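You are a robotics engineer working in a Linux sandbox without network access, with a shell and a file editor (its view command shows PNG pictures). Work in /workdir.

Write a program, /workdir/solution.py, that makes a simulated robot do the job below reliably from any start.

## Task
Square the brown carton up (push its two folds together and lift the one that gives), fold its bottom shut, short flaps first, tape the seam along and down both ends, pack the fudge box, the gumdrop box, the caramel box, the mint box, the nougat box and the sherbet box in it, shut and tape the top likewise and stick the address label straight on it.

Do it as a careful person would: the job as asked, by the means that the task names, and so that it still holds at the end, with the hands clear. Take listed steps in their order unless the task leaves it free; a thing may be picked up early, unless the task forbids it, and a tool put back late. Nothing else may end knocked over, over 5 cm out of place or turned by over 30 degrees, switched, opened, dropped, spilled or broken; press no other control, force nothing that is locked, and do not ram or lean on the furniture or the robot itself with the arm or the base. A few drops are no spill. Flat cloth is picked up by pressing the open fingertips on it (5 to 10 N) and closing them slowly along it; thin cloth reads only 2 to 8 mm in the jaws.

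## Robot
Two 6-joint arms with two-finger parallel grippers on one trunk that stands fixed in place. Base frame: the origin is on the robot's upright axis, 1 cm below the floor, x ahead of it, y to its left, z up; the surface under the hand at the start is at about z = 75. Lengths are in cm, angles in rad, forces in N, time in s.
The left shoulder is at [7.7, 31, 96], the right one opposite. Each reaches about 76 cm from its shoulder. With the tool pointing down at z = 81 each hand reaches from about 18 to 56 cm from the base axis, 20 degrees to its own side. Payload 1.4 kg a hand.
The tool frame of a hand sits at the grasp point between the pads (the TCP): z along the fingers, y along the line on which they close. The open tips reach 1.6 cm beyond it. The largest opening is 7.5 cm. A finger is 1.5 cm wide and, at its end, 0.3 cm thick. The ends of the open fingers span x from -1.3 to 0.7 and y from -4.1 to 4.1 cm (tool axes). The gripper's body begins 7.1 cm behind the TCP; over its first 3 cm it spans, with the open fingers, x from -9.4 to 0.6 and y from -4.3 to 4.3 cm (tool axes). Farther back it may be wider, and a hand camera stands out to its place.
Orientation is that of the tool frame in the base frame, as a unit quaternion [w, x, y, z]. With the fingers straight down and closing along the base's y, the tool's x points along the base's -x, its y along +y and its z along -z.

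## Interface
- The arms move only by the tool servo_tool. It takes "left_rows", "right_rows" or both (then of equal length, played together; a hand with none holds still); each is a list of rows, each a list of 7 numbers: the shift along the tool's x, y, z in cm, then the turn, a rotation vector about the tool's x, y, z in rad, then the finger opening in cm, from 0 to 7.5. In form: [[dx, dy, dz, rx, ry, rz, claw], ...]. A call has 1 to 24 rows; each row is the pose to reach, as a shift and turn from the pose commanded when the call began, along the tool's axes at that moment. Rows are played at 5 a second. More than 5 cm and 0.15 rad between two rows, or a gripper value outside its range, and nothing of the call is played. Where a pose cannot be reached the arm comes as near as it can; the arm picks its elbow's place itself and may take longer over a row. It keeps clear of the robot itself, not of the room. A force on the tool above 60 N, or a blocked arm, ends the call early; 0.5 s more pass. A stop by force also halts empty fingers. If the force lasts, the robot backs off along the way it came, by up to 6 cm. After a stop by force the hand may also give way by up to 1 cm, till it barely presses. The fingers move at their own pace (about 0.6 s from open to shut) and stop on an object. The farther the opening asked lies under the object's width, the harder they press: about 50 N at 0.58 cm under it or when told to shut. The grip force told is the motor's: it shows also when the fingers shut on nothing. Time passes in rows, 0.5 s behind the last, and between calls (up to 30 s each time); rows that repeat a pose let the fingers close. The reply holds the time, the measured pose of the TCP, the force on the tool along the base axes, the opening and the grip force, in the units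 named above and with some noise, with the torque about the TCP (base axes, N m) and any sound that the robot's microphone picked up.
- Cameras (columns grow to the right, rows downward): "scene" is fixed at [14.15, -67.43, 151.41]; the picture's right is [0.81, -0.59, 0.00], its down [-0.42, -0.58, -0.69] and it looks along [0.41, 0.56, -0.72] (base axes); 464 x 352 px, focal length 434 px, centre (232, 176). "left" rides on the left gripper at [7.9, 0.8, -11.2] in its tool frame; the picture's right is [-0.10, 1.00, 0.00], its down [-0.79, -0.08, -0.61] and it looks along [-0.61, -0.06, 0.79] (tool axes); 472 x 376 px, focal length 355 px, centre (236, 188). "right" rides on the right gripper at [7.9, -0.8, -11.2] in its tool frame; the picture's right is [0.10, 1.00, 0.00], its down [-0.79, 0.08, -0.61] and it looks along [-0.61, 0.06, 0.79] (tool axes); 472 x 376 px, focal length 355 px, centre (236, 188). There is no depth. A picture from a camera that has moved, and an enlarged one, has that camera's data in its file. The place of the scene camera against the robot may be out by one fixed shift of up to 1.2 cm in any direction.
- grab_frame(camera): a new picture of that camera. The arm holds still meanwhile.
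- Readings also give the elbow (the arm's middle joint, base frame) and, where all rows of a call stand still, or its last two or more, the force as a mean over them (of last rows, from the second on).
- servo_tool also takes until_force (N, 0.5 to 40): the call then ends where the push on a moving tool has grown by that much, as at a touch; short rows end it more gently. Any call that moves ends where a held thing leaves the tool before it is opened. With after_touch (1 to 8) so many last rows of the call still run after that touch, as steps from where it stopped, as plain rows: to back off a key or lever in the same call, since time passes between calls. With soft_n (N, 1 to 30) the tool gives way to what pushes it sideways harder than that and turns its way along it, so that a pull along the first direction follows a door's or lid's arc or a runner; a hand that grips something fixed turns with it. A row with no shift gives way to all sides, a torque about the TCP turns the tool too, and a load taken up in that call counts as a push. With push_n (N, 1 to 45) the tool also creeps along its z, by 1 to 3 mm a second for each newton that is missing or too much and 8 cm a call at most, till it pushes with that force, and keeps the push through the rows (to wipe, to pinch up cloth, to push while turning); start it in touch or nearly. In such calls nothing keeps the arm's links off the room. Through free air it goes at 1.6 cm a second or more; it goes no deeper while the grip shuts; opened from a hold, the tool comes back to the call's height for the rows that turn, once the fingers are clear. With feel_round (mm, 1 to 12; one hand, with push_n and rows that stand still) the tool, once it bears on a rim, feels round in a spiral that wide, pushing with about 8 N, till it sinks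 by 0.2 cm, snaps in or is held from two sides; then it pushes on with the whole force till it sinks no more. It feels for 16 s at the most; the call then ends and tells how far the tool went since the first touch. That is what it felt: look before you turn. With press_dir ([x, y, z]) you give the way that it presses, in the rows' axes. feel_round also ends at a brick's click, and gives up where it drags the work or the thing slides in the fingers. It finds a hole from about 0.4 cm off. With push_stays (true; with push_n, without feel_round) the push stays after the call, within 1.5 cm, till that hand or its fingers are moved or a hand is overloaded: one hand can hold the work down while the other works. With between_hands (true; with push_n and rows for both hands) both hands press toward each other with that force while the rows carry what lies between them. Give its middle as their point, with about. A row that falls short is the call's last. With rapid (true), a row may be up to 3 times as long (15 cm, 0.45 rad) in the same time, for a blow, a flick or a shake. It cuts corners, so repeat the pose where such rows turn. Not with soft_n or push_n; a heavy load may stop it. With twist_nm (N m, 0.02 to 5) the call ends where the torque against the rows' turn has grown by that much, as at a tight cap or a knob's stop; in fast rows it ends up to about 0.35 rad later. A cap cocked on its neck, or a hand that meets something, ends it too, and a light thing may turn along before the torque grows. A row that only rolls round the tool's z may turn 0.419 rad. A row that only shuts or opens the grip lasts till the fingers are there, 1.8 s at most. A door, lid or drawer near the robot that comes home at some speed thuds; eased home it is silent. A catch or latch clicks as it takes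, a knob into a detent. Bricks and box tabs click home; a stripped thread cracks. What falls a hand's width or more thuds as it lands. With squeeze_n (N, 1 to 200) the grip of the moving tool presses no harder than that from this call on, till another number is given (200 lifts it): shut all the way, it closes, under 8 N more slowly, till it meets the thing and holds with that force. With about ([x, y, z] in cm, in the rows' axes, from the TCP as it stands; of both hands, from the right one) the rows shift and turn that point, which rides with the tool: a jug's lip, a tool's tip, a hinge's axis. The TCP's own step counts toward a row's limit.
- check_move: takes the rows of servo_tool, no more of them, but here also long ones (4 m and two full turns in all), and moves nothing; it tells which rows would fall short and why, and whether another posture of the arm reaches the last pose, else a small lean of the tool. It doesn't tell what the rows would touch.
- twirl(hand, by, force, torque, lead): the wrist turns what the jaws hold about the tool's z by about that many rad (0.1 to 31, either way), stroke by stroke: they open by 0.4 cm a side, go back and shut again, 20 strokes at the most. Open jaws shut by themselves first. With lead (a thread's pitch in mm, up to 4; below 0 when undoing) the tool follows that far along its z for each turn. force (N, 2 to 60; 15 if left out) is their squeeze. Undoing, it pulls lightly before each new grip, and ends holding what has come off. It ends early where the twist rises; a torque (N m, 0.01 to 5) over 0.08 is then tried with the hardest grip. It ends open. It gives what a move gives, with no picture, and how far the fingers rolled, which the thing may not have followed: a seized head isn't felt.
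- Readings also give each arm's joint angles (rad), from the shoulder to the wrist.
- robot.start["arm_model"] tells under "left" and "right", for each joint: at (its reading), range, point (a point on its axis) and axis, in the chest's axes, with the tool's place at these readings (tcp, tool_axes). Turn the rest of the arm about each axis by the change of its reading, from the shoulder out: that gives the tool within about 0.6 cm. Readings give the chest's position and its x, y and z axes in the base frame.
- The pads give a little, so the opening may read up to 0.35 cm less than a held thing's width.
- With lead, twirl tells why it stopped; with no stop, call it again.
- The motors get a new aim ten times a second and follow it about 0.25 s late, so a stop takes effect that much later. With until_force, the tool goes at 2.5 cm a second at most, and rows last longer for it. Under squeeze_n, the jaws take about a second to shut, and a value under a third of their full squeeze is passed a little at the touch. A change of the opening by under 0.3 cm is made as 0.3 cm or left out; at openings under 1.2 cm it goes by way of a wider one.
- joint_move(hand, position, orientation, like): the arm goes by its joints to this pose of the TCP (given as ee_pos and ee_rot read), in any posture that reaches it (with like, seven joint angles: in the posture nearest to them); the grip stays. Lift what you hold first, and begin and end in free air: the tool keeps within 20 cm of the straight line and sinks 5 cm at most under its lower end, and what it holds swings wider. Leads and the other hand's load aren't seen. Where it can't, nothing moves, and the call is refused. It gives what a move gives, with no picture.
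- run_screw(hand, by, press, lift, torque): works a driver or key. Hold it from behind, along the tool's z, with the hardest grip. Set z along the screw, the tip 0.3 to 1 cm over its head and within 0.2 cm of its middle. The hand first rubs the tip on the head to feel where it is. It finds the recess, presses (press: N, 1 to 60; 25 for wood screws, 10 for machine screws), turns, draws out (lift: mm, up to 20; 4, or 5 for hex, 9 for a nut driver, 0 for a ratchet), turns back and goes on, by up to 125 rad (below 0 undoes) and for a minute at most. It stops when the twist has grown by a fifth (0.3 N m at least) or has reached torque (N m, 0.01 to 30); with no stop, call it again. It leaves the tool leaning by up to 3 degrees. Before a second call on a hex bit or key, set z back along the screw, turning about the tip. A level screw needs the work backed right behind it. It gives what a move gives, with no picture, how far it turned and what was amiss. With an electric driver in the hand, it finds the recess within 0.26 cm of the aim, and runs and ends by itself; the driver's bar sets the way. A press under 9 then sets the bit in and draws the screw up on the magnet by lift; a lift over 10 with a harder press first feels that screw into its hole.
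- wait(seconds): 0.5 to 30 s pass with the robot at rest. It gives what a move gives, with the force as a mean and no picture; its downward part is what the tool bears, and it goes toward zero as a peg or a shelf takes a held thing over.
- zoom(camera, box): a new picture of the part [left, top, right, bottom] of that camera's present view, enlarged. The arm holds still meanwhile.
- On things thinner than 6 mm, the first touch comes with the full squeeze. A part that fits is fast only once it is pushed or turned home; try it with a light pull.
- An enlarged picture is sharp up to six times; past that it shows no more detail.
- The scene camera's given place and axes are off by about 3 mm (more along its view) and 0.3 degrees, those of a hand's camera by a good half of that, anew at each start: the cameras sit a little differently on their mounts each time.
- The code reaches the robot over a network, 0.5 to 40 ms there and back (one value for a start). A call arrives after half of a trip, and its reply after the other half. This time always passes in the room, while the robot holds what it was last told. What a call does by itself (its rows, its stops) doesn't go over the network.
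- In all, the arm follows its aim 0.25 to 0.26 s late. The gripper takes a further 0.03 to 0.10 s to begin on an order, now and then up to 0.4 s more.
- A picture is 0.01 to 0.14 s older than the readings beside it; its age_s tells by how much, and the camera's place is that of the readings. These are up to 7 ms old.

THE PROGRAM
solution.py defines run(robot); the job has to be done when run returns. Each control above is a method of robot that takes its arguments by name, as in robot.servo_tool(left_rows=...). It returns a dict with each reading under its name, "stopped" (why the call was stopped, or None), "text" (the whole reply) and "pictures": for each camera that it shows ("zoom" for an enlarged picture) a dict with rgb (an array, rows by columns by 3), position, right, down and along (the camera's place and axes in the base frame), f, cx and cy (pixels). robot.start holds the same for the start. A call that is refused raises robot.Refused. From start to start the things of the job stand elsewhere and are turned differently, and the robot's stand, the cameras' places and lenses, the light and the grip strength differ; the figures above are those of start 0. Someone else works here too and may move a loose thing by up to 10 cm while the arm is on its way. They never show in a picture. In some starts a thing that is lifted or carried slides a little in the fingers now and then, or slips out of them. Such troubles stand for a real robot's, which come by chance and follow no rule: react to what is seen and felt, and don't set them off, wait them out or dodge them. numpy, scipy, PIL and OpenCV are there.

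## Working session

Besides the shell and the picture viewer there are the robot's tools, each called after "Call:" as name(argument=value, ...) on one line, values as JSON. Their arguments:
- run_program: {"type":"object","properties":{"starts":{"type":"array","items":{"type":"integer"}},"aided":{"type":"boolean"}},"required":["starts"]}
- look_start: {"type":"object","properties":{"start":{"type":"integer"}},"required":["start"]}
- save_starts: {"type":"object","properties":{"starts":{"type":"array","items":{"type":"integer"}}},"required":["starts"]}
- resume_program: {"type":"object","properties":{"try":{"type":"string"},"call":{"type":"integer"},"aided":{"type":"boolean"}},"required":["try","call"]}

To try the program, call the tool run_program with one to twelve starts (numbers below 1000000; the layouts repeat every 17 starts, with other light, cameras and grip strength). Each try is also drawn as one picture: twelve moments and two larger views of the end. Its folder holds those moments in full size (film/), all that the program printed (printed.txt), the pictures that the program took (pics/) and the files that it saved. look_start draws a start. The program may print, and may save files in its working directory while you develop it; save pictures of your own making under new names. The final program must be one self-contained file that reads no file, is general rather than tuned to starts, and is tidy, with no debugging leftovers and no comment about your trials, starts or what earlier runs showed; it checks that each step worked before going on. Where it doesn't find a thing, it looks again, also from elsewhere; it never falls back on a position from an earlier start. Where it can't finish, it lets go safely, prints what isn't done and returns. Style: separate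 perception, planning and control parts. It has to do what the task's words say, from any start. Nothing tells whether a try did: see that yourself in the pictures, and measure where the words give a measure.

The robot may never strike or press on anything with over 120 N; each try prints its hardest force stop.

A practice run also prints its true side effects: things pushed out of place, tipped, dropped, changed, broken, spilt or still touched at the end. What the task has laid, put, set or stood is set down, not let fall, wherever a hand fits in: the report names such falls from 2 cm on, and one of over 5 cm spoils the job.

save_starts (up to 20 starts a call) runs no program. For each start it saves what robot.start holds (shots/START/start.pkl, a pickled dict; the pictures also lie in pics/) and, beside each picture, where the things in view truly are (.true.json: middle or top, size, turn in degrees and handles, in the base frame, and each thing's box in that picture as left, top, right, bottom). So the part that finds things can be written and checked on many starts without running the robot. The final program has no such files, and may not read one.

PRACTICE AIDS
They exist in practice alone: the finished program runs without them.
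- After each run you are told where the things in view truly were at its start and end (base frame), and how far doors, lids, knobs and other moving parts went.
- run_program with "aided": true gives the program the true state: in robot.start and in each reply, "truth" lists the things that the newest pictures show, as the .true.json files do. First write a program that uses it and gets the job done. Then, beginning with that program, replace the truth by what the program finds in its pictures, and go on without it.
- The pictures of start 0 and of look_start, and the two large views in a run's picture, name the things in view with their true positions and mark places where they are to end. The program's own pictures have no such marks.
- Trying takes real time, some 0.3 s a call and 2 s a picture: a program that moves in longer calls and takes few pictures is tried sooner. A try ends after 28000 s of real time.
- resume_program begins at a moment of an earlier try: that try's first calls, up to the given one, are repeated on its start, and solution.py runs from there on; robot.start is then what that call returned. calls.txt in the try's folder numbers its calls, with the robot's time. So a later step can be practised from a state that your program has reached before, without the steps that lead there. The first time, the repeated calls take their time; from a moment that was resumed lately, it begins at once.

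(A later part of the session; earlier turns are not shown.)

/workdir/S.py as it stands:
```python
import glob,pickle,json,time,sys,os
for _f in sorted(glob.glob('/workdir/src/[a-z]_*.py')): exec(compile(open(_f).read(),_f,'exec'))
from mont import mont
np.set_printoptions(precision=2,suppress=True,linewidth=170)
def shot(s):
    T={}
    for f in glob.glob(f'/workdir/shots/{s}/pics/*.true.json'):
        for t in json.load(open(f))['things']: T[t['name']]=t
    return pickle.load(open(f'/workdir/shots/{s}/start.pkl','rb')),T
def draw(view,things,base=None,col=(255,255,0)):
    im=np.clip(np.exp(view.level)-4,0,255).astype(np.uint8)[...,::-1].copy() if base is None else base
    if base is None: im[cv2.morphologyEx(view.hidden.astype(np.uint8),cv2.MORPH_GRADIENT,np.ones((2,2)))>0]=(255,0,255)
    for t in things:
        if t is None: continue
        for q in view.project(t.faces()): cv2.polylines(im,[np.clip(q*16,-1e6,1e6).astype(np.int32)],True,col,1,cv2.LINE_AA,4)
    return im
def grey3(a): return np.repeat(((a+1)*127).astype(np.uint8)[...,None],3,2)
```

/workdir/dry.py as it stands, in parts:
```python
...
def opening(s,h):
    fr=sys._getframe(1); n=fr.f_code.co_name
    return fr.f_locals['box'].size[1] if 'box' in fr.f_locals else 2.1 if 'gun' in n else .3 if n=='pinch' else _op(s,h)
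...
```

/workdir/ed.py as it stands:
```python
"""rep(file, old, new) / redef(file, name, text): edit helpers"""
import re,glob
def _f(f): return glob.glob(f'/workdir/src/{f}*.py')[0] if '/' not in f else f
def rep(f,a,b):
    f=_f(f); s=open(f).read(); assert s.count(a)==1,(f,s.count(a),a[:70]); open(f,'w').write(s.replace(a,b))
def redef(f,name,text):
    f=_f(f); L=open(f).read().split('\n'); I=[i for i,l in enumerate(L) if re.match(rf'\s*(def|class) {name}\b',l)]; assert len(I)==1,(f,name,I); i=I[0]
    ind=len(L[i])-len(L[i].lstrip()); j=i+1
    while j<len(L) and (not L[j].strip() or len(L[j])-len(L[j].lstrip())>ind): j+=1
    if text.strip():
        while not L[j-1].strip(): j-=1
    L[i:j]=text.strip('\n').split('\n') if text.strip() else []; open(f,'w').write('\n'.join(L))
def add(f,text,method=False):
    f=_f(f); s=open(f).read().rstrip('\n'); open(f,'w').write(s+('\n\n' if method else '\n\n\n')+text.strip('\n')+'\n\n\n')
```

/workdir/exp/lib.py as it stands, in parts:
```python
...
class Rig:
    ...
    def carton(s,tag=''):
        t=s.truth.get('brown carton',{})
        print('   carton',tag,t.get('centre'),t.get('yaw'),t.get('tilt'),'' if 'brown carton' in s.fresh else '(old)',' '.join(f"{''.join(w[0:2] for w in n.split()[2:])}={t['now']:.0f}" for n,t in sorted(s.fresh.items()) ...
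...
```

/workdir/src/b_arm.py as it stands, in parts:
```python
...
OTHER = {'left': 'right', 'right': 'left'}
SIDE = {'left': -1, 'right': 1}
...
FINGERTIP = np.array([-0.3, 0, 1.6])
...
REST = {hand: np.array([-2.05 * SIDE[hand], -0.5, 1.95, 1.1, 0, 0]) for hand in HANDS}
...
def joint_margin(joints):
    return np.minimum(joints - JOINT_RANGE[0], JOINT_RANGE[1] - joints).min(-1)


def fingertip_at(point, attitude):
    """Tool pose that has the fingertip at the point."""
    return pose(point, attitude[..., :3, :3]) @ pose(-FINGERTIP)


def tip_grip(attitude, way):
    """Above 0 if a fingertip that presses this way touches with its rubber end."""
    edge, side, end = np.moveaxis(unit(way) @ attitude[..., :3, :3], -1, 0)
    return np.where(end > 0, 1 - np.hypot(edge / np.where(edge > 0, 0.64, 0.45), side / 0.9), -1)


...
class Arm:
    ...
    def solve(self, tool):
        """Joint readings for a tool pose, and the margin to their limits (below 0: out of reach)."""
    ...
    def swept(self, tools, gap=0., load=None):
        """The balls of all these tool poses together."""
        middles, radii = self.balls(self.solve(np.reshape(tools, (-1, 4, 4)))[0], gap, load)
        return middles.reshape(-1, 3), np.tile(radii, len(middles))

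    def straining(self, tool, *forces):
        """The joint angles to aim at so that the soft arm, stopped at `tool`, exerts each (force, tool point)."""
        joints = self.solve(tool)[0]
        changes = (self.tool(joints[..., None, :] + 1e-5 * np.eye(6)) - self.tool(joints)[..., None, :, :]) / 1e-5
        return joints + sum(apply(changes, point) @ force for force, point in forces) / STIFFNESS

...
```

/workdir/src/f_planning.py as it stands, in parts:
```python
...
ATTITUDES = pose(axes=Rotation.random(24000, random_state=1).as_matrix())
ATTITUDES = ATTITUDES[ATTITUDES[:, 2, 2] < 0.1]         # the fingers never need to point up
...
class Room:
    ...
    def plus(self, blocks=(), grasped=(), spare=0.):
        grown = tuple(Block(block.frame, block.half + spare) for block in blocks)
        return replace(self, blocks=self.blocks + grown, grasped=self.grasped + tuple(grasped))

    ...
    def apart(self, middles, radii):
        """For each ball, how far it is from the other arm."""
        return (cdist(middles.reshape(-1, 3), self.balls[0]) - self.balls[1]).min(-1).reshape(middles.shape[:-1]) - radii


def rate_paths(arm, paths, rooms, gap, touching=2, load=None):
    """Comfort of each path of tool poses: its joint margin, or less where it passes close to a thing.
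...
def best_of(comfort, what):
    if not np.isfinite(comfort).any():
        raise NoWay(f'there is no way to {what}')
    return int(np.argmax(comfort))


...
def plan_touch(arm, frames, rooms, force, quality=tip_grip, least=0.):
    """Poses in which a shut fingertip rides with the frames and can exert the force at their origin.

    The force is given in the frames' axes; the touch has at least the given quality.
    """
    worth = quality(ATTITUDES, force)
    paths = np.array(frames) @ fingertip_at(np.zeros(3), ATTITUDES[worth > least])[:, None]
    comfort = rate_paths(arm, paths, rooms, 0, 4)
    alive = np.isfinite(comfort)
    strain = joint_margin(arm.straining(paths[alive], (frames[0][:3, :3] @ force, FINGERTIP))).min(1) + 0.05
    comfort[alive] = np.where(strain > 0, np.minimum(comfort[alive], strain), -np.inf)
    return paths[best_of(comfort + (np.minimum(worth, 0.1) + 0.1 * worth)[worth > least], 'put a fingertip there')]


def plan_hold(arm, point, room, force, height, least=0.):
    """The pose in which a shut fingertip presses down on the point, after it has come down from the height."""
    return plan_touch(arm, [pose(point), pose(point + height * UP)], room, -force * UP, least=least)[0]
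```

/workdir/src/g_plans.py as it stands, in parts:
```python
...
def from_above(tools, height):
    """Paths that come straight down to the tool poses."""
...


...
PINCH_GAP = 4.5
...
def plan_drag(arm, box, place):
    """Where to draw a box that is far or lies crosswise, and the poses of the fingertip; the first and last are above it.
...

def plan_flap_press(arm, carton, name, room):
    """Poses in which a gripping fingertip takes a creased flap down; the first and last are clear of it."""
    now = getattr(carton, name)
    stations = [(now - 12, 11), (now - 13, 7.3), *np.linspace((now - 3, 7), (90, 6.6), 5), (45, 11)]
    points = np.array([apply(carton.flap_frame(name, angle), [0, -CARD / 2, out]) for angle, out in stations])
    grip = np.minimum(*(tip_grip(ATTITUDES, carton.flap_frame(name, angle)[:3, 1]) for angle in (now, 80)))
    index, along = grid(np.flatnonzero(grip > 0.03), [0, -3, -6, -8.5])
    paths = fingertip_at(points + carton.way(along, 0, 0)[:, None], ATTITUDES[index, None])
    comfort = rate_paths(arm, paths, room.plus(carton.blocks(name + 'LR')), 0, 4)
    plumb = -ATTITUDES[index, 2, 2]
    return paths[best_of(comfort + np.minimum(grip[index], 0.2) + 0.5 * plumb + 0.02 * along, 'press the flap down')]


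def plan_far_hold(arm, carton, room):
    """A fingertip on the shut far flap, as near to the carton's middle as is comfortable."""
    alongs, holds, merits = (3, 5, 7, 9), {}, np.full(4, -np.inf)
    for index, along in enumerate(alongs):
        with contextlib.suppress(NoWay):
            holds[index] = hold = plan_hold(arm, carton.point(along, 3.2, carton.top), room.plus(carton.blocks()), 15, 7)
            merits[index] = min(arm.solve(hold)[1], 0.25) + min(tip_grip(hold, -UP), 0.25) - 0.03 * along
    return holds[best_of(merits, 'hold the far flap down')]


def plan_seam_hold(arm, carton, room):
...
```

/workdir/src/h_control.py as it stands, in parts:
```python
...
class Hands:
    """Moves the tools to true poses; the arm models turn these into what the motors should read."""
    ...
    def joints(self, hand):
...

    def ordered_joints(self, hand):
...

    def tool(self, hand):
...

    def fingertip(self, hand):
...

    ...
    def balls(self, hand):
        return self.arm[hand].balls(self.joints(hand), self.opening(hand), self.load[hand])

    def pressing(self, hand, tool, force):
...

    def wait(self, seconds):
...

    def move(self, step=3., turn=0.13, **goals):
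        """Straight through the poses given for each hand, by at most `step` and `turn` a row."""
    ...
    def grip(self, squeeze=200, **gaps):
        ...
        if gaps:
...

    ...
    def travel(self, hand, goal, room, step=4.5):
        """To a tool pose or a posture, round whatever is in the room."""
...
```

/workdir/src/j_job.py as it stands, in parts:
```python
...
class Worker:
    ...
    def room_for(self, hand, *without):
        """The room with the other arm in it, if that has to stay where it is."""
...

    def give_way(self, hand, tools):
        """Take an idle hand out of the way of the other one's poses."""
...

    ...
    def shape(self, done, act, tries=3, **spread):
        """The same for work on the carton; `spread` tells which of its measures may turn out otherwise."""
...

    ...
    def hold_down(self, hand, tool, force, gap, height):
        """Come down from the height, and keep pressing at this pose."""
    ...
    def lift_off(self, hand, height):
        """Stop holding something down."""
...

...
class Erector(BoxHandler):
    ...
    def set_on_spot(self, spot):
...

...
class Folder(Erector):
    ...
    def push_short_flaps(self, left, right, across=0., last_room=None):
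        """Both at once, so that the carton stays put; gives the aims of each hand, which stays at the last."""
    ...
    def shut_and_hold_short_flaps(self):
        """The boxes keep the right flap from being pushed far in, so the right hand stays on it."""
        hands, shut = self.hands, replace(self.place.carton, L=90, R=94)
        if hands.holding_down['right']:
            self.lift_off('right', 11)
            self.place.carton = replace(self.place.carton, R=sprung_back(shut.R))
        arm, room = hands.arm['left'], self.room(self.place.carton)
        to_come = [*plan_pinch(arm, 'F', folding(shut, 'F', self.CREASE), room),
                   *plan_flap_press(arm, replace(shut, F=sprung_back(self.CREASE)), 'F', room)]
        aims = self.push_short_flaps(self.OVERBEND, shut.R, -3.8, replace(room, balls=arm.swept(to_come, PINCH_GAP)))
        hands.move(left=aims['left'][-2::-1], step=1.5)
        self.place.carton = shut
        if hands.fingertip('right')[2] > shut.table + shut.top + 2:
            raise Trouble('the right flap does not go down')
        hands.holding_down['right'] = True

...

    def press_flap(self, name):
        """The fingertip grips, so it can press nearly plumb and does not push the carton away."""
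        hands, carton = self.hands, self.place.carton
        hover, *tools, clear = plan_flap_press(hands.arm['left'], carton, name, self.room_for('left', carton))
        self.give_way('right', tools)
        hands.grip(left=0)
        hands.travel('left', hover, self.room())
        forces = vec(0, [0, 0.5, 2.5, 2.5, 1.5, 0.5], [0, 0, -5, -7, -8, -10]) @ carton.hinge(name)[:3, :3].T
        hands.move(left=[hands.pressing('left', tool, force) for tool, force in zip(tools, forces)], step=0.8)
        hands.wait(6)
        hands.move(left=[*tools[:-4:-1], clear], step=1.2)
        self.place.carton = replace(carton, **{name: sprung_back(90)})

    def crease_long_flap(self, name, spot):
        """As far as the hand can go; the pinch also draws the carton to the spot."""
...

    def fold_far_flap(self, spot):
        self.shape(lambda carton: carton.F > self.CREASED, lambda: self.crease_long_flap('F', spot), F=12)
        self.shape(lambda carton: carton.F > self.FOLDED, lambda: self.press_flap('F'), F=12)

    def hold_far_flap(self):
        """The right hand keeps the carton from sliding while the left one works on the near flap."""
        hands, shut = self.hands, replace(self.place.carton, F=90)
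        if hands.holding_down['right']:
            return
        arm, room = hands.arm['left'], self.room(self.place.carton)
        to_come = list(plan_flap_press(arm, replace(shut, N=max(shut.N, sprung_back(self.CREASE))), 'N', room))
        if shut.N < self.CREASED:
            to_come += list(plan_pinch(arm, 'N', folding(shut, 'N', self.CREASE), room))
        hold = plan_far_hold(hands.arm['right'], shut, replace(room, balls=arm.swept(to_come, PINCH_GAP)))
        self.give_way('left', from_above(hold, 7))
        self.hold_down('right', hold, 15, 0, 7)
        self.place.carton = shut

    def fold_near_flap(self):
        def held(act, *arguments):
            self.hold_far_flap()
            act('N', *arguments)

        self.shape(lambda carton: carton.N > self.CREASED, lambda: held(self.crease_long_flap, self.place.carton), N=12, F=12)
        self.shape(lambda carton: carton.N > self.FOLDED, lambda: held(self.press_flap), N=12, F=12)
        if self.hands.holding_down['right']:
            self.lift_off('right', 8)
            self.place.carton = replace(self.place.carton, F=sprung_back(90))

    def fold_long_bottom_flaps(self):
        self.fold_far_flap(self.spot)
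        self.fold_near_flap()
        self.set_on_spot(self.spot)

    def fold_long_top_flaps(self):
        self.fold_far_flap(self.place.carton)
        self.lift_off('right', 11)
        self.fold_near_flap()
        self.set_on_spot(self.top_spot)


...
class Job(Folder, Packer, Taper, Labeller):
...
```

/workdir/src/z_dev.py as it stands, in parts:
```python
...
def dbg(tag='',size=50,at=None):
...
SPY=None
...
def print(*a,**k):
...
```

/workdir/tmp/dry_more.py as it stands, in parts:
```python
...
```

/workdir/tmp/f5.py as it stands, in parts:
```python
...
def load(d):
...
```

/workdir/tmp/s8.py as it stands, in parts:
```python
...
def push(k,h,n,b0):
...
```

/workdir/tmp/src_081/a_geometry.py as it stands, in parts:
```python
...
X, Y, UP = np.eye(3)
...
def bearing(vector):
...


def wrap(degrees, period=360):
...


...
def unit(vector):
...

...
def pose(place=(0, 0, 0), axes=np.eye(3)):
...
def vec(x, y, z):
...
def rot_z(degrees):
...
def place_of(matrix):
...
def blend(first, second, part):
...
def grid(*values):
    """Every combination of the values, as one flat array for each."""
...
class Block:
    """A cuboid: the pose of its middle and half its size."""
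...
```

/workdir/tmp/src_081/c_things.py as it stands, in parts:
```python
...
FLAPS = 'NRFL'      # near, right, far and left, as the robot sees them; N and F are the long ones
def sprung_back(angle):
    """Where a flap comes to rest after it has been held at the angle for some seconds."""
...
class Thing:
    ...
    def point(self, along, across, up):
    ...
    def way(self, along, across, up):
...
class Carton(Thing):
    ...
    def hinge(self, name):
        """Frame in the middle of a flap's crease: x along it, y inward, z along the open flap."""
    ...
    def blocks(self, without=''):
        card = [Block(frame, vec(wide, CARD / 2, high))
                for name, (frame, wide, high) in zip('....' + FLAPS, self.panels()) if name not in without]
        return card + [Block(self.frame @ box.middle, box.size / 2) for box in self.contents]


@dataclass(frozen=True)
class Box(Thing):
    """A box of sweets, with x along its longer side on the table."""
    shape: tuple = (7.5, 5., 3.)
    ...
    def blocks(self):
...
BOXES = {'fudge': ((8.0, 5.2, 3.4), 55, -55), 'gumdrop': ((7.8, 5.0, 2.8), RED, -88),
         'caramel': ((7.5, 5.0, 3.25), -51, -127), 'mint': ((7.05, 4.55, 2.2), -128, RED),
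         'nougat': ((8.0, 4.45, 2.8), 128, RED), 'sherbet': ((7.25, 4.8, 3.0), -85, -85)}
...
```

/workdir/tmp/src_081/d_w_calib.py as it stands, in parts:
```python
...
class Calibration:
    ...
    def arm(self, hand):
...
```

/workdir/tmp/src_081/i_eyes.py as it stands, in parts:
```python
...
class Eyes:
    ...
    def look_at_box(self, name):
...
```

```bash
cd /workdir && export PYTHONPATH=$PYTHONPATH:. OMP_NUM_THREADS=1 OPENBLAS_NUM_THREADS=1 && cat > tmp/e1.py <<'EOF'
from ed import *
rep('c_','''        return card + [Block(self.frame @ box.middle, box.size / 2) for box in self.contents]
''','''        return card + [Block(self.frame @ box.middle, box.size / 2) for box in self.contents]

    def sweep(self, name):
        """Blocks that cover the way of a flap as it is shut."""
        return [replace(self, **{name: angle}).blocks()[4 + FLAPS.index(name)] for angle in range(15, 91, 15)]
''')
redef('g_','plan_far_hold','''def plan_far_hold(arm, carton, room):
    """A fingertip on the shut far flap that leaves way for the near one, as close to the middle as is comfortable."""
    room = room.plus(carton.blocks()).plus(carton.sweep('N'), spare=1.2)
    alongs, holds, merits = (3, 5, 7, 9), {}, np.full(4, -np.inf)
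    for index, along in enumerate(alongs):
        with contextlib.suppress(NoWay):
            holds[index] = hold = plan_hold(arm, carton.point(along, 4.2, carton.top), room, 15, 7)
            merits[index] = min(arm.solve(hold)[1], 0.25) + min(tip_grip(hold, -UP), 0.25) - 0.03 * along
    return holds[best_of(merits, 'hold the far flap down')]
''')
rep('f_','''    strain = joint_margin(arm.straining(paths[alive], (frames[0][:3, :3] @ force, FINGERTIP))).min(1) + 0.05
''','''    aims = arm.straining(paths[alive], (frames[0][:3, :3] @ force, FINGERTIP))
    strain = joint_margin(aims).min(1) + 0.05
    if isinstance(rooms, Room) and rooms.balls:
        strain = np.minimum(strain, 0.1 * rooms.apart(*arm.balls(aims[:, 0], 0)).min(1) - 0.1)
''')
rep('h_','''        return self.arm[hand].balls(self.joints(hand), self.opening(hand), self.load[hand])
''','''        """They cover the arm as it is and as it is aimed, since the robot keeps the aims of its arms apart."""
        middles, radii = self.arm[hand].balls(np.array([self.joints(hand), self.ordered_joints(hand)]), self.opening(hand), self.load[hand])
        return np.vstack(middles), np.tile(radii, 2)
''')
rep('j_','''        aims = self.push_short_flaps(self.OVERBEND, shut.R, -3.8, replace(room, balls=arm.swept(to_come, PINCH_GAP)))
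''','''        room = replace(room, balls=arm.swept(to_come, PINCH_GAP)).plus(shut.sweep('F'), spare=0.8)
        aims = self.push_short_flaps(self.OVERBEND, shut.R, -3.8, room)
''')
EOF
python tmp/e1.py && grep -n "hands.balls\|self.balls(" src/*.py | cut -c1-170; ./build; time python dry.py
```

```text
src/b_arm.py:110:        middles, radii = self.balls(self.solve(np.reshape(tools, (-1, 4, 4)))[0], gap, load)
src/h_control.py:148:        room = replace(room, balls=self.balls(OTHER[hand]))
src/i_eyes.py:34:        room = replace(room, balls=hands.balls(OTHER[hand]))
src/i_eyes.py:50:        arm, (middles, radii) = hands.arm[hand], hands.balls(OTHER[hand])
src/j_job.py:20:        return replace(self.room(*without), balls=self.hands.balls(other) if self.hands.busy(other) else ())
src/j_job.py:25:        if not hands.busy(hand) and Room(0, balls=hands.balls(hand)).apart(*hands.arm[OTHER[hand]].swept(tools)).min() < 6:
0 (45,-14,-47) 15s real; ~there is no way to hold the far flap down; FAILED fold the long top flaps NoWay('there is no way to hold the far flap down') best_of:56 < plan_far_hold:368 < hold_far_flap:633 < held:640 < <lambda>:643
1 (45,-14,-45) 15s real; ~there is no way to hold the far flap down; FAILED fold the long top flaps NoWay('there is no way to hold the far flap down') best_of:56 < plan_far_hold:368 < hold_far_flap:633 < held:640 < <lambda>:643
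2 (41,-5,-40) 17s real; ~there is no way to hold the far flap down; FAILED fold the long top flaps NoWay('there is no way to hold the far flap down') best_of:56 < plan_far_hold:368 < hold_far_flap:633 < held:640 < <lambda>:643
3 (42,-6,-40) 7s real; ~there is no way to hold the far flap down; FAILED fold the long bottom flaps NoWay('there is no way to hold the far flap down') best_of:56 < plan_far_hold:368 < hold_far_flap:633 < held:640 < <lambda>:643
4 (42,-6,-40) 16s real; ~there is no way to hold the far flap down; FAILED fold the long top flaps NoWay('there is no way to hold the far flap down') best_of:56 < plan_far_hold:368 < hold_far_flap:633 < held:640 < <lambda>:643
5 (42,-6,-42) 17s real; ~there is no way to hold the far flap down; FAILED fold the long top flaps NoWay('there is no way to hold the far flap down') best_of:56 < plan_far_hold:368 < hold_far_flap:633 < held:640 < <lambda>:643
6 (42,-6,-40) 16s real; ~there is no way to hold the far flap down; FAILED fold the long top flaps NoWay('there is no way to hold the far flap down') best_of:56 < plan_far_hold:368 < hold_far_flap:633 < held:640 < <lambda>:643
7 (42,-6,-40) 10s real; noview Box; ~there is no way to push the box nearer; FAILED make room for the carton NoWay('there is no way to push the box nearer') plan_nudge:336 < fetch_box:177 < <lambda>:196 < until:35 < until:42
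8 (42,-6,-40) 8s real; ~there is no way to hold the far flap down; FAILED fold the long bottom flaps NoWay('there is no way to hold the far flap down') best_of:56 < plan_far_hold:368 < hold_far_flap:633 < held:640 < <lambda>:643
9 (46,-11,-43) 9s real; ~there is no way to hold the far flap down; FAILED fold the long bottom flaps NoWay('there is no way to hold the far flap down') best_of:56 < plan_far_hold:368 < hold_far_flap:633 < held:640 < <lambda>:643
10 (43,-12,-44) 17s real; ~there is no way to hold the far flap down; FAILED fold the long top flaps NoWay('there is no way to hold the far flap down') best_of:56 < plan_far_hold:368 < hold_far_flap:633 < held:640 < <lambda>:643
11 (41,-6,-42) 19s real
12 (42,-6,-41) 10s real; ~there is no way to hold the far flap down; FAILED fold the long bottom flaps NoWay('there is no way to hold the far flap down') best_of:56 < plan_far_hold:368 < hold_far_flap:633 < held:640 < <lambda>:643
13 (42,-6,-41) 16s real; ~there is no way to hold the far flap down; FAILED fold the long top flaps NoWay('there is no way to hold the far flap down') best_of:56 < plan_far_hold:368 < hold_far_flap:633 < held:640 < <lambda>:643
14 (45,-8,-43) 14s real; ~there is no way to hold the far flap down; FAILED fold the long top flaps NoWay('there is no way to hold the far flap down') best_of:56 < plan_far_hold:368 < hold_far_flap:633 < held:640 < <lambda>:643
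15 (41,-6,-42) 14s real; ~there is no way to hold the far flap down; FAILED fold the long top flaps NoWay('there is no way to hold the far flap down') best_of:56 < plan_far_hold:368 < hold_far_flap:633 < held:640 < <lambda>:643
16 (43,-6,-38) 17s real
real	2m0.835s
user	3m35.428s
sys	0m17.631s
```

```bash
cd /workdir && export PYTHONPATH=$PYTHONPATH:. OMP_NUM_THREADS=1 OPENBLAS_NUM_THREADS=1 && cat > tmp/e1.py <<'EOF'
from ed import *
redef('g_','plan_far_hold','''def plan_far_hold(arm, carton, room):
    """A fingertip on the shut far flap that leaves way for the near one, as close to the middle as is comfortable."""
    room = room.plus(carton.blocks()).plus(carton.sweep('N'), spare=1.2)
    alongs, holds, merits = (-1, -3, -5, -7, -9), {}, np.full(5, -np.inf)
    for index, along in enumerate(alongs):
        with contextlib.suppress(NoWay):
            holds[index] = hold = plan_hold(arm, carton.point(along, 4.2, carton.top), room, 15, 7)
            merits[index] = rate_paths(arm, hold[None, None], room, 0, 4)[0] + min(tip_grip(hold, -UP), 0.25) + 0.03 * along
    return holds[best_of(merits, 'hold the far flap down')]
''')
rep('g_','def plan_flap_press(arm, carton, name, room):','def plan_flap_press(arm, hand, carton, name, room):')
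rep('g_','''    index, along = grid(np.flatnonzero(grip > 0.03), [0, -3, -6, -8.5])
    paths = fingertip_at(points + carton.way(along, 0, 0)[:, None], ATTITUDES[index, None])
''','''    index, along = grid(np.flatnonzero(grip > 0.03), [0, 3, 6, 8.5] if hand == 'left' else [3, 6, 8.5])
    paths = fingertip_at(points + carton.way(SIDE[hand] * along, 0, 0)[:, None], ATTITUDES[index, None])
''')
rep('g_','0.5 * plumb + 0.02 * along','0.5 * plumb - 0.02 * along')
rep('j_',"*plan_flap_press(arm, replace(shut, F=","*plan_flap_press(arm, 'left', replace(shut, F=")
redef('j_','press_flap','''    def press_flap(self, hand, name):
        """The fingertip grips, so it can press nearly plumb and hardly pushes the carton away."""
        hands, carton = self.hands, self.place.carton
        hover, *tools, clear = plan_flap_press(hands.arm[hand], hand, carton, name, self.room_for(hand, carton))
        self.give_way(OTHER[hand], tools)
        hands.grip(**{hand: 0})
        hands.travel(hand, hover, self.room())
        forces = vec(0, [0, 0.5, 2.5, 2.5, 1.5, 0.5], [0, 0, -5, -7, -8, -10]) @ carton.hinge(name)[:3, :3].T
        hands.move(**{hand: [hands.pressing(hand, tool, force) for tool, force in zip(tools, forces)]}, step=0.8)
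        hands.wait(6)
        hands.move(**{hand: [*tools[:-4:-1], clear]}, step=1.2)
        self.place.carton = replace(carton, **{name: sprung_back(90)})
''')
rep('j_',"self.press_flap('F')","self.press_flap('left', 'F')")
redef('j_','hold_far_flap','''    def press_near_flap(self):
        """The far flap has kept it from being creased far, so it takes a harder push. The left hand holds the carton against that."""
        hands, shut = self.hands, replace(self.place.carton, F=90)
        room = self.room(self.place.carton)
        to_come = hands.arm['right'].swept(plan_flap_press(hands.arm['right'], 'right', shut, 'N', room))
        hold = plan_far_hold(hands.arm['left'], shut, replace(room, balls=to_come))
        self.give_way('right', from_above(hold, 7))
        self.hold_down('left', hold, 15, 0, 7)
        self.place.carton = shut
        self.press_flap('right', 'N')
        self.lift_off('left', 8)
        self.place.carton = replace(self.place.carton, F=sprung_back(90))
''')
redef('j_','fold_near_flap','''    def fold_near_flap(self, spot):
        self.shape(lambda carton: carton.N > self.CREASED, lambda: self.crease_long_flap('N', spot), N=12)
        self.shape(lambda carton: carton.N > self.FOLDED, self.press_near_flap, N=12, F=6)
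        self.set_on_spot(spot)
''')
redef('j_','fold_long_bottom_flaps','''    def fold_long_bottom_flaps(self):
        self.fold_far_flap(self.spot)
        self.fold_near_flap(self.spot)
''')
redef('j_','fold_long_top_flaps','''    def fold_long_top_flaps(self):
        self.fold_far_flap(self.place.carton)
        self.lift_off('right', 11)
        self.fold_near_flap(self.top_spot)
''')
EOF
python tmp/e1.py; ./build; time python dry.py
```

```text
0 (45,-14,-47) 19s real
1 (45,-14,-45) 18s real
2 (41,-5,-40) 20s real
3 (42,-6,-40) 19s real
4 (42,-6,-40) 21s real
5 (42,-6,-42) 22s real
6 (42,-6,-40) 19s real
7 (42,-6,-40) 10s real; noview Box; ~there is no way to push the box nearer; FAILED make room for the carton NoWay('there is no way to push the box nearer') plan_nudge:336 < fetch_box:177 < <lambda>:196 < until:35 < until:42
8 (42,-6,-40) 22s real
9 (46,-11,-43) 20s real
10 (43,-12,-44) 21s real
11 (41,-6,-42) 21s real
12 (42,-6,-41) 23s real
13 (42,-6,-41) 20s real
14 (45,-8,-43) 17s real
15 (41,-6,-42) 17s real
16 (43,-6,-38) 18s real
real	2m52.793s
user	4m53.271s
sys	0m27.158s
```

```bash
cd /workdir && export PYTHONPATH=$PYTHONPATH:. OMP_NUM_THREADS=1 OPENBLAS_NUM_THREADS=1; cat tmp/t2.py; cat tmp/r2.py; time python tmp/t2.py
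```

```text
from dry import *
_mb=BoxHandler.move_box; _nb=BoxHandler.shove_box
def mb(s,n,h,*a):
    b=s.place.boxes[n]; _mb(s,n,h,*a); OUT.append(f'{n[0]}{h[0]} {f(b)}>{f(s.place.boxes[n])}')
def nb(s,n,h,*a,**k):
    b=s.place.boxes[n]; _nb(s,n,h,*a,**k); OUT.append(("DRAG" if k else "NUDGE")+f' {n[0]}{h[0]} {f(b)}>{f(s.place.boxes[n])}')
BoxHandler.move_box=mb; BoxHandler.shove_box=nb
_st=Job.steps; Job.steps=lambda s:_st(s)[:int(os.environ.get('N',16))]
if __name__=='__main__':
    for o in Pool(2).imap(one,[int(a) for a in sys.argv[1:]] or range(17)): print(o,flush=True)
from tmp.g2 import *
import S
def places(L=range(17)):
    for n in L:
        M=[m for m in sorted(glob.glob('/workdir/runs/*/mark0.pkl')) if int(m.split('start')[1].split('/')[0])%17==n and m.split('/')[3]>'074']
        if M: yield n,restore(M[-1])[0]
if __name__=='__main__':
  for n,J in places([0,2,6,9,11,14]):
    P=J.place; spot=plan_work_spot(J.hands.arm,P,False); c=replace(spot,N=90,F=90,L=90,R=90); goal=plan_rolling_spot(P,spot); P.boxes={}
    room=room_of(P,P.carton,P.gun); out=[]
    first, last = c.frame @ shift(y=c.width / 2 + CARD), goal.frame @ shift(y=-c.top / 2)
    stages = [(0, 0, 0), (10, 0, 0), (10, 1, 0), *((tilt, 1, 0) for tilt in (28, 44, 60, 75, 90))]
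    for hand in HANDS:
      s=SIDE[hand]
      for cap in (0,60,90):
        lean,pitch,azi,flip=grid([25,32,40,48],np.arange(-60,91,10),np.arange(0,91,15),[0,180])
        A=rot_x(azi)@rot_y(s*lean)@shift(-s*OPEN/2)@rot_z(90)@rot_y(180-pitch)@rot_z(flip)@pose(-FINGERTIP)
        paths=[];rooms=[]
        for tilt,part,lift in stages:
            m=blend(first,last,part)@rot_x(-tilt)@inverse(first)
            paths.append(m@c.frame@shift(s*c.end,-5.5,15.5)@rot_x(max(0,tilt-cap))@A)
            rooms.append(room.plus(Block(m@b.frame,b.half) for b in c.blocks()))
        cf=rate_paths(J.hands.arm[hand],np.stack(paths,1),rooms,OPEN,4); i=cf.argmax()
        out.append(f'{hand[0]}{cap}:{cf.max():.2f}/{np.isfinite(cf).sum()} {lean[i]},{pitch[i]},{azi[i]},{flip[i]} |')
    print(n,f(spot),f(goal),*out)
0 (45,-14,-47) 10s real; fl (39,14,85)>(47,48,-156); ml (54,21,-47)>(53,41,13); cl (68,17,15)>(38,44,24); DRAG nl (74,-3,-73)>(67,1,136); nl (67,1,136)>(54,32,-178)
1 (45,-14,-45) 12s real; ml (41,20,5)>(48,47,22); DRAG nl (66,-2,-99)>(60,0,132); nl (60,0,132)>(38,46,-154); DRAG sl (75,10,21)>(68,13,169); sl (68,13,169)>(52,38,-148); gl (65,25,-62)>(41,36,11)
2 (41,-5,-40) 12s real; fl (23,25,57)>(35,48,33); gl (38,19,-111)>(48,48,-156); ml (48,26,-72)>(54,41,13); cl (50,12,-8)>(56,32,2); nl (26,40,13)>(35,48,33)
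3 (42,-6,-40) 11s real; gl (28,15,-81)>(38,60,44); fl (41,35,-4)>(34,48,34); nl (30,36,6)>(32,53,41)
4 (42,-6,-40) 12s real; fl (31,8,-71)>(46,41,16); gl (43,9,-10)>(35,40,18); sl (55,24,70)>(53,34,4); nl (60,2,106)>(59,24,174); DRAG cl (63,-11,1)>(61,-5,132); cl (61,-5,132)>(35,30,-157)
5 (42,-6,-42) 12s real; fl (31,23,-96)>(42,52,30); ml (42,19,34)>(47,42,17); nl (56,13,-13)>(34,46,29); sl (65,27,80)>(38,36,11)
6 (42,-6,-40) 12s real; gl (29,28,-19)>(34,50,36); fl (27,18,-24)>(44,47,24); cl (41,22,-8)>(50,40,12); nl (51,18,4)>(50,30,1); ml (63,20,-86)>(53,50,23)
7 (42,-6,-40) 10s real; NUDGE fl (23,5,110)>(20,12,110); NUDGE fl (20,12,110)>(17,18,110); NUDGE fl (17,18,110)>(15,22,110); noview Box; ~there is no way to push the box nearer; FAILED make room for the carton NoWay('there is no way to push the box nearer') plan_nudge:336 < fetch_box:177 < <lambda>:196 < until:35 < until:42
8 (42,-6,-40) 12s real; gl (30,23,17)>(35,35,10); fl (24,3,45)>(46,35,-173); sl (33,13,-2)>(52,26,-5); cl (47,7,74)>(56,35,-174); ml (60,-1,6)>(60,23,-7); DRAG nl (61,-10,84)>(57,-4,111); nl (57,-4,111)>(65,30,-180)
9 (46,-11,-43) 13s real; gl (40,21,87)>(50,44,18); fl (37,11,91)>(40,42,-160); cl (50,21,15)>(42,34,5); nl (51,12,-2)>(60,38,8); DRAG ml (72,12,-147)>(65,14,175); ml (65,14,175)>(58,23,172)
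10 (43,-12,-44) 12s real; gl (36,22,1)>(52,38,10); fl (37,8,-82)>(40,40,16); ml (59,8,17)>(42,29,-2); cl (63,18,76)>(59,30,1); nr (71,-17,-12)>(48,-4,-39); nl (48,-4,-39)>(60,40,10)
11 (41,-6,-42) 13s real; fl (28,25,-0)>(38,40,17); gl (47,23,77)>(48,40,13); nl (56,19,25)>(46,30,1); ml (57,7,-73)>(56,30,1); sl (57,-3,-53)>(59,40,10); cl (52,-19,-5)>(58,22,-9)
12 (42,-6,-41) 14s real; nl (28,21,67)>(46,36,-171); fl (35,10,15)>(35,36,13); gl (49,22,-32)>(47,28,-3); sl (52,5,90)>(58,35,-174); ml (61,10,38)>(59,20,-11); cl (60,-8,112)>(36,28,-162)
13 (42,-6,-41) 13s real; gl (31,28,-39)>(50,47,21); cl (36,17,27)>(38,48,30); nl (66,13,48)>(52,38,10); sl (59,-7,101)>(41,38,-167)
14 (45,-8,-43) 11s real; ml (40,26,-4)>(48,50,25); fl (54,23,-37)>(38,48,30); DRAG nl (69,15,-93)>(63,18,135); nl (63,18,135)>(52,42,-165); DRAG sl (73,3,-84)>(69,9,115); sl (69,9,115)>(53,30,-179)
15 (41,-6,-42) 10s real; sl (62,-7,7)>(47,50,26)
16 (43,-6,-38) 12s real; fl (35,20,89)>(42,44,-159); ml (46,18,-28)>(40,34,6); cl (61,11,-16)>(54,44,16); DRAG sl (64,-6,72)>(60,-0,109); sl (60,-0,109)>(47,28,154)
real	1m46.321s
user	3m6.028s
sys	0m11.965s
```

```bash
cd /workdir && sed -n '/^#1 /,$p' runs/084_start7/log.txt | cut -c1-200 | grep -v "   = T" | head -90
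```

```text
#1 lay the tape g @84 2s
   89 fudge (22.4,5.2,109) [8.2 5.4 3.5] (array([-0.5, -0.1, -0. ]), -2, [5.4, 8.3, 3.5])
   93 . shove_box:9 | l tip -30.4 -6.9 5.5 lag 0.3 0.3 0.5 F 1 0 -0 g0.0
   102 fudge (20.4,12.0,104) [8.4 5.4 3.6] (array([-0.6,  0.1, -0. ]), 0, [5.4, 8.3, 3.5])
   105 . shove_box:9 | l tip -36.5 -8.7 5.6 lag 0.1 0.2 0.4 F 0 1 -1 g0.0
Trying again: the box is not to be seen
   118 . let_go:6 | l tip -39.1 -7.2 19.1 lag 0.0 0.0 -0.0 F -0 -1 -1 g0.0
   119 . draw_back:4 | l tip -39.6 -6.4 22.6 lag -0.1 0.0 0.1 F -0 -2 -2 g0.0
   120 . let_go:6 | r tip 25.1 -32.9 28.0 lag -0.1 -0.1 -0.0 F -1 -0 -0 g6.0
   122 . draw_back:4 | r tip 23.3 -31.8 33.3 lag -0.0 -0.0 0.3 F -1 -2 -3 g7.5
   131 fudge (15.6,16.7,123) [8.  5.2 3.4] (array([-0.5, -0.2, -0.1]), 0, [5.4, 8.3, 3.5])
   [135] heard: thud
   135 . shove_box:9 | l tip -39.5 -11.1 5.7 lag -0.0 0.0 0.3 F 1 2 -2 g0.0
   144 caramel (28.5,14.4,-8) [7.7 5.1 3.3] (array([-0.3,  0. , -0. ]), 0, [5.2, 7.8, 3.3])
Trying again: the box is not to be seen
   148 . let_go:6 | l tip -39.6 2.8 15.7 lag 0.1 0.0 -0.0 F 0 -0 -1 g0.0
   149 . draw_back:4 | l tip -39.9 3.5 21.3 lag -0.1 0.1 0.3 F -0 -1 -2 g0.0
   150 . let_go:6 | r tip 24.8 -32.7 27.8 lag -0.0 -0.1 -0.0 F -0 -1 2 g7.5
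   151 . draw_back:4 | r tip 23.2 -31.6 33.3 lag -0.2 -0.0 0.1 F -1 0 -2 g7.5
Trying again: the box is not to be seen
   158 . let_go:6 | l tip -45.2 1.5 22.1 lag 0.1 -0.0 -0.1 F -0 -1 -2 g0.0
   159 . draw_back:4 | l tip -45.4 2.2 24.8 lag -0.1 0.0 0.1 F -0 -3 -1 g0.0
   160 . let_go:6 | r tip 23.2 -31.6 33.3 lag -0.0 -0.1 -0.0 F -0 -1 -0 g7.5
   161 . draw_back:4 | r tip 22.5 -31.0 38.1 lag -0.5 0.2 0.3 F -1 -0 -2 g7.5
FAILED make room for the carton 164 Trouble('the box is not to be seen') look_for:1987 < look_at_box:1991 < g:2941 < g:2975 < fetch_box:2209
   165 end T(29.1,-24.2,-89) t89 c2 
```

```bash
cd /workdir && export PYTHONPATH=$PYTHONPATH:. OMP_NUM_THREADS=1 OPENBLAS_NUM_THREADS=1 && cat tmp/d3.py; python tmp/d3.py 084 | cut -c1-220; grep -h "^#1 " runs/084_start{0,14,16,1}/log.txt
```

```text
from S import *
import glob,re,sys
for run in sys.argv[1:]:
  for d in sorted(glob.glob(f'runs/{run}_*')):
    L=open(d+'/log.txt').read().split('\n'); J=None
    looks=sorted(int(f[-8:-4]) for f in glob.glob(d+'/look*.pkl'))
    for i,l in enumerate(L):
        if 'shove_box' not in l or '| l' not in l: continue
        n=int(l.split()[0]); k=max(x for x in looks if x<n); q=restore(f'{d}/look{k:04d}.pkl'); box=q['r']; name=q['a'][0]
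        J=J or restore(d+'/mark0.pkl')[0]; arm=J.hands.arm['left']; place=q['before']; place.boxes[name]=box
        try: goal,tools=plan_drag(arm,box,place)
        except NoWay: print(d,n,name,'nudge'); continue
        nxt=[x for x in L[i:] if re.match(rf'\s+\d+ {name} \(',x)][:1]; moved=np.nan
        if nxt: p=[float(v) for v in re.search(r'\(([-\d.]+),([-\d.]+)',nxt[0]).groups()]; moved=np.hypot(p[0]-box.x,p[1]-box.y)
        v=(-UP@tools[1][:3,:3]); aim=arm.straining(tools[1],(-7*UP,FINGERTIP))
        print(d[5:],n,name,'r%.0f'%np.hypot(box.x-6,box.y-30),'edge/side/end',v.round(2),'moved %.1f/%.1f'%(moved,norm(goal.place-box.place)),'q',arm.solve(tools[1])[0].round(2),'m %.2f'%arm.solve(arm.tool(aim))[1],'dz %.1f'%(apply(arm.tool(aim),FINGERTIP)-apply(tools[1],FINGERTIP))[2],'on',apply(inverse(box.frame),apply(tools[1],FINGERTIP)).round(1))
084_start0 171 nougat r76 edge/side/end [ 0.   -0.85  0.53] moved 0.2/8.0 q [-0.49  1.55  0.46  0.16 -0.01  1.54] m 0.04 dz -9.3 on [-2.7 -1.   2.9]
084_start0 186 nougat r76 edge/side/end [ 0.   -0.85  0.53] moved 0.1/8.0 q [-0.49  1.55  0.47  0.15 -0.01  1.54] m 0.05 dz -9.3 on [2.6 0.9 2.8]
084_start0 201 nougat r76 edge/side/end [ 0.   -0.85  0.53] moved 0.1/8.0 q [-0.49  1.53  0.51  0.13 -0.01  1.54] m 0.06 dz -9.3 on [2.6 0.9 2.8]
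084_start0 216 nougat r76 edge/side/end [ 0.   -0.85  0.53] moved 0.1/8.0 q [-0.49  1.54  0.48  0.15 -0.01  1.54] m 0.05 dz -9.3 on [2.6 0.9 2.8]
084_start0 231 nougat r76 edge/side/end [ 0.   -0.85  0.53] moved 0.2/8.0 q [-0.49  1.54  0.49  0.14 -0.01  1.54] m 0.05 dz -9.3 on [2.6 0.9 2.8]
084_start0 246 nougat r76 edge/side/end [ 0.   -0.85  0.53] moved nan/8.0 q [-0.49  1.51  0.55  0.11 -0.01  1.54] m 0.08 dz -9.2 on [2.6 0.9 2.8]
084_start1 116 nougat r68 edge/side/end [0.   0.81 0.59] moved 5.2/1.8 q [-0.49  1.27  1.01 -0.04 -0.04 -1.52] m 0.41 dz -8.3 on [-2.7  0.   2.9]
084_start1 129 nougat r65 edge/side/end [ 0.   -0.62  0.79] moved 7.2/6.0 q [-0.48  1.16  1.01  0.34 -0.08  1.59] m 0.41 dz -6.3 on [2.7 0.  2.9]
084_start1 206 sherbet r72 edge/side/end [ 0.   -0.85  0.53] moved 7.9/7.3 q [-0.41  1.31  0.99 -0.12 -0.15  1.55] m 0.39 dz -8.6 on [-2.4  0.   3.1]
084_start14 144 nougat r64 edge/side/end [ 0.   -0.62  0.79] moved 7.9/6.5 q [-0.28  1.16  1.03  0.37 -0.04  1.63] m 0.42 dz -6.2 on [-2.3  0.   2.6]
084_start14 190 sherbet r73 edge/side/end [ 0.   -0.85  0.53] moved 6.9/7.8 q [-0.45  1.4   0.8   0.01 -0.05  1.63] m 0.22 dz -9.0 on [-2.   0.   2.8]
084_start14 202 sherbet r67 edge/side/end [0.   0.77 0.64] moved 0.1/5.4 q [-0.31  1.23  1.04  0.08  0.01 -1.46] m 0.43 dz -7.8 on [-2.   0.   2.8]
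084_start14 219 sherbet r67 edge/side/end [0.   0.77 0.64] moved 0.1/5.4 q [-0.31  1.23  1.04  0.08  0.01 -1.46] m 0.43 dz -7.8 on [2.  0.  2.8]
084_start14 236 sherbet r67 edge/side/end [0.   0.77 0.64] moved 0.2/5.4 q [-0.31  1.23  1.04  0.08  0.01 -1.46] m 0.43 dz -7.8 on [2.  0.  2.8]
084_start14 253 sherbet r67 edge/side/end [0.   0.77 0.64] moved 0.1/5.4 q [-0.31  1.23  1.04  0.08  0.01 -1.46] m 0.43 dz -7.8 on [2.  0.  2.8]
084_start14 270 sherbet r67 edge/side/end [0.   0.77 0.64] moved 0.1/5.4 q [-0.31  1.23  1.04  0.08  0.01 -1.46] m 0.43 dz -7.8 on [-2.   0.   2.8]
084_start16 201 sherbet r69 edge/side/end [0.   0.81 0.59] moved 0.6/7.1 q [-0.45  1.28  1.02  0.    0.05 -1.54] m 0.42 dz -8.1 on [2.2 0.  3. ]
084_start16 214 sherbet r68 edge/side/end [ 0.   -0.77  0.64] moved 0.1/7.1 q [-0.59  1.27  0.99  0.11 -0.07  1.52] m 0.39 dz -7.8 on [2.2 0.  3. ]
084_start16 232 sherbet r68 edge/side/end [0.   0.81 0.59] moved 5.0/7.0 q [-0.44  1.28  1.01  0.    0.05 -1.54] m 0.41 dz -8.1 on [2.3 0.  3.1]
084_start16 245 sherbet r64 edge/side/end [0.   0.62 0.79] moved 1.5/6.3 q [-0.45  1.13  1.03  0.42  0.03 -1.51] m 0.43 dz -6.1 on [2.1 0.  4.7]
runs/084_start7 93 fudge nudge
runs/084_start7 105 fudge nudge
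runs/084_start7 135 fudge nudge
#1 lay the tape g @82 2s
#1 lay the tape g @81 2s
#1 lay the tape g @84 2s
#1 lay the tape g @82 2s
```

```bash
cd /workdir && export PYTHONPATH=$PYTHONPATH:. && cat > tmp/x2.py <<'EOF'
def drag_test(s):
    h=s.hands; P=s.place; arm=h.arm['left']
    far=sorted(BOXES,key=lambda n:-np.hypot(P.boxes[n].x-6,P.boxes[n].y-30))[0]
    def note(tag):
        dbg('',16,P.boxes[far].place+[0,0,3]); t=SPY.fresh.get(far+' box')
        if t:
            F=s.dev['G']@pose(t['centre'])@rot_z(t['yaw']+90); r=rot_z(bearing(place_of(F)-place_of(arm.base)))[:3,:3]
            print('  ',SPY.n,tag,'box',place_of(F).round(1),'%.0f'%wrap(t['yaw']+90,180),t['tilt'],'tip-box(rad,tan,z)',((h.fingertip('left')-place_of(F))@r-[0,0,t['size'][2]/2]).round(1),'att',(-UP@h.tool('left')[:3,:3]).round(2),'F',(np.array(h.reading['left_contact_force'])@r).round(0))
    for k in range(3):
        box=s.eyes.look_at_box(far)
        try: goal,(hover,first,last,away)=plan_drag(arm,box,P)
        except NoWay as e: print(e); return
        h.travel('right',REST['right'],s.room()); h.grip(left=0); h.travel('left',hover,s.room()); note('hover')
        h.move(left=first,step=.8); note('first')
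        h.move(left=h.pressing('left',first,-3*UP),step=.8); note('3N')
        h.move(left=h.pressing('left',first,-7*UP),step=.8); note('7N')
        pull=3.5*unit(place_of(last-first))
        for p in (.3,.65,1):
            h.move(left=h.pressing('left',blend(first,last,p),p*pull-7*UP),step=.8); note(p)
        P.boxes[far]=goal; h.move(left=[last,away],step=.8); note('away')
Job.steps=lambda s:[('survey',s.survey),('drag',lambda:drag_test(s))]
Hands.move=_mv
EOF
echo '{}' > dev.json; ./build tmp/x2.py
```

```text
(no output)
```

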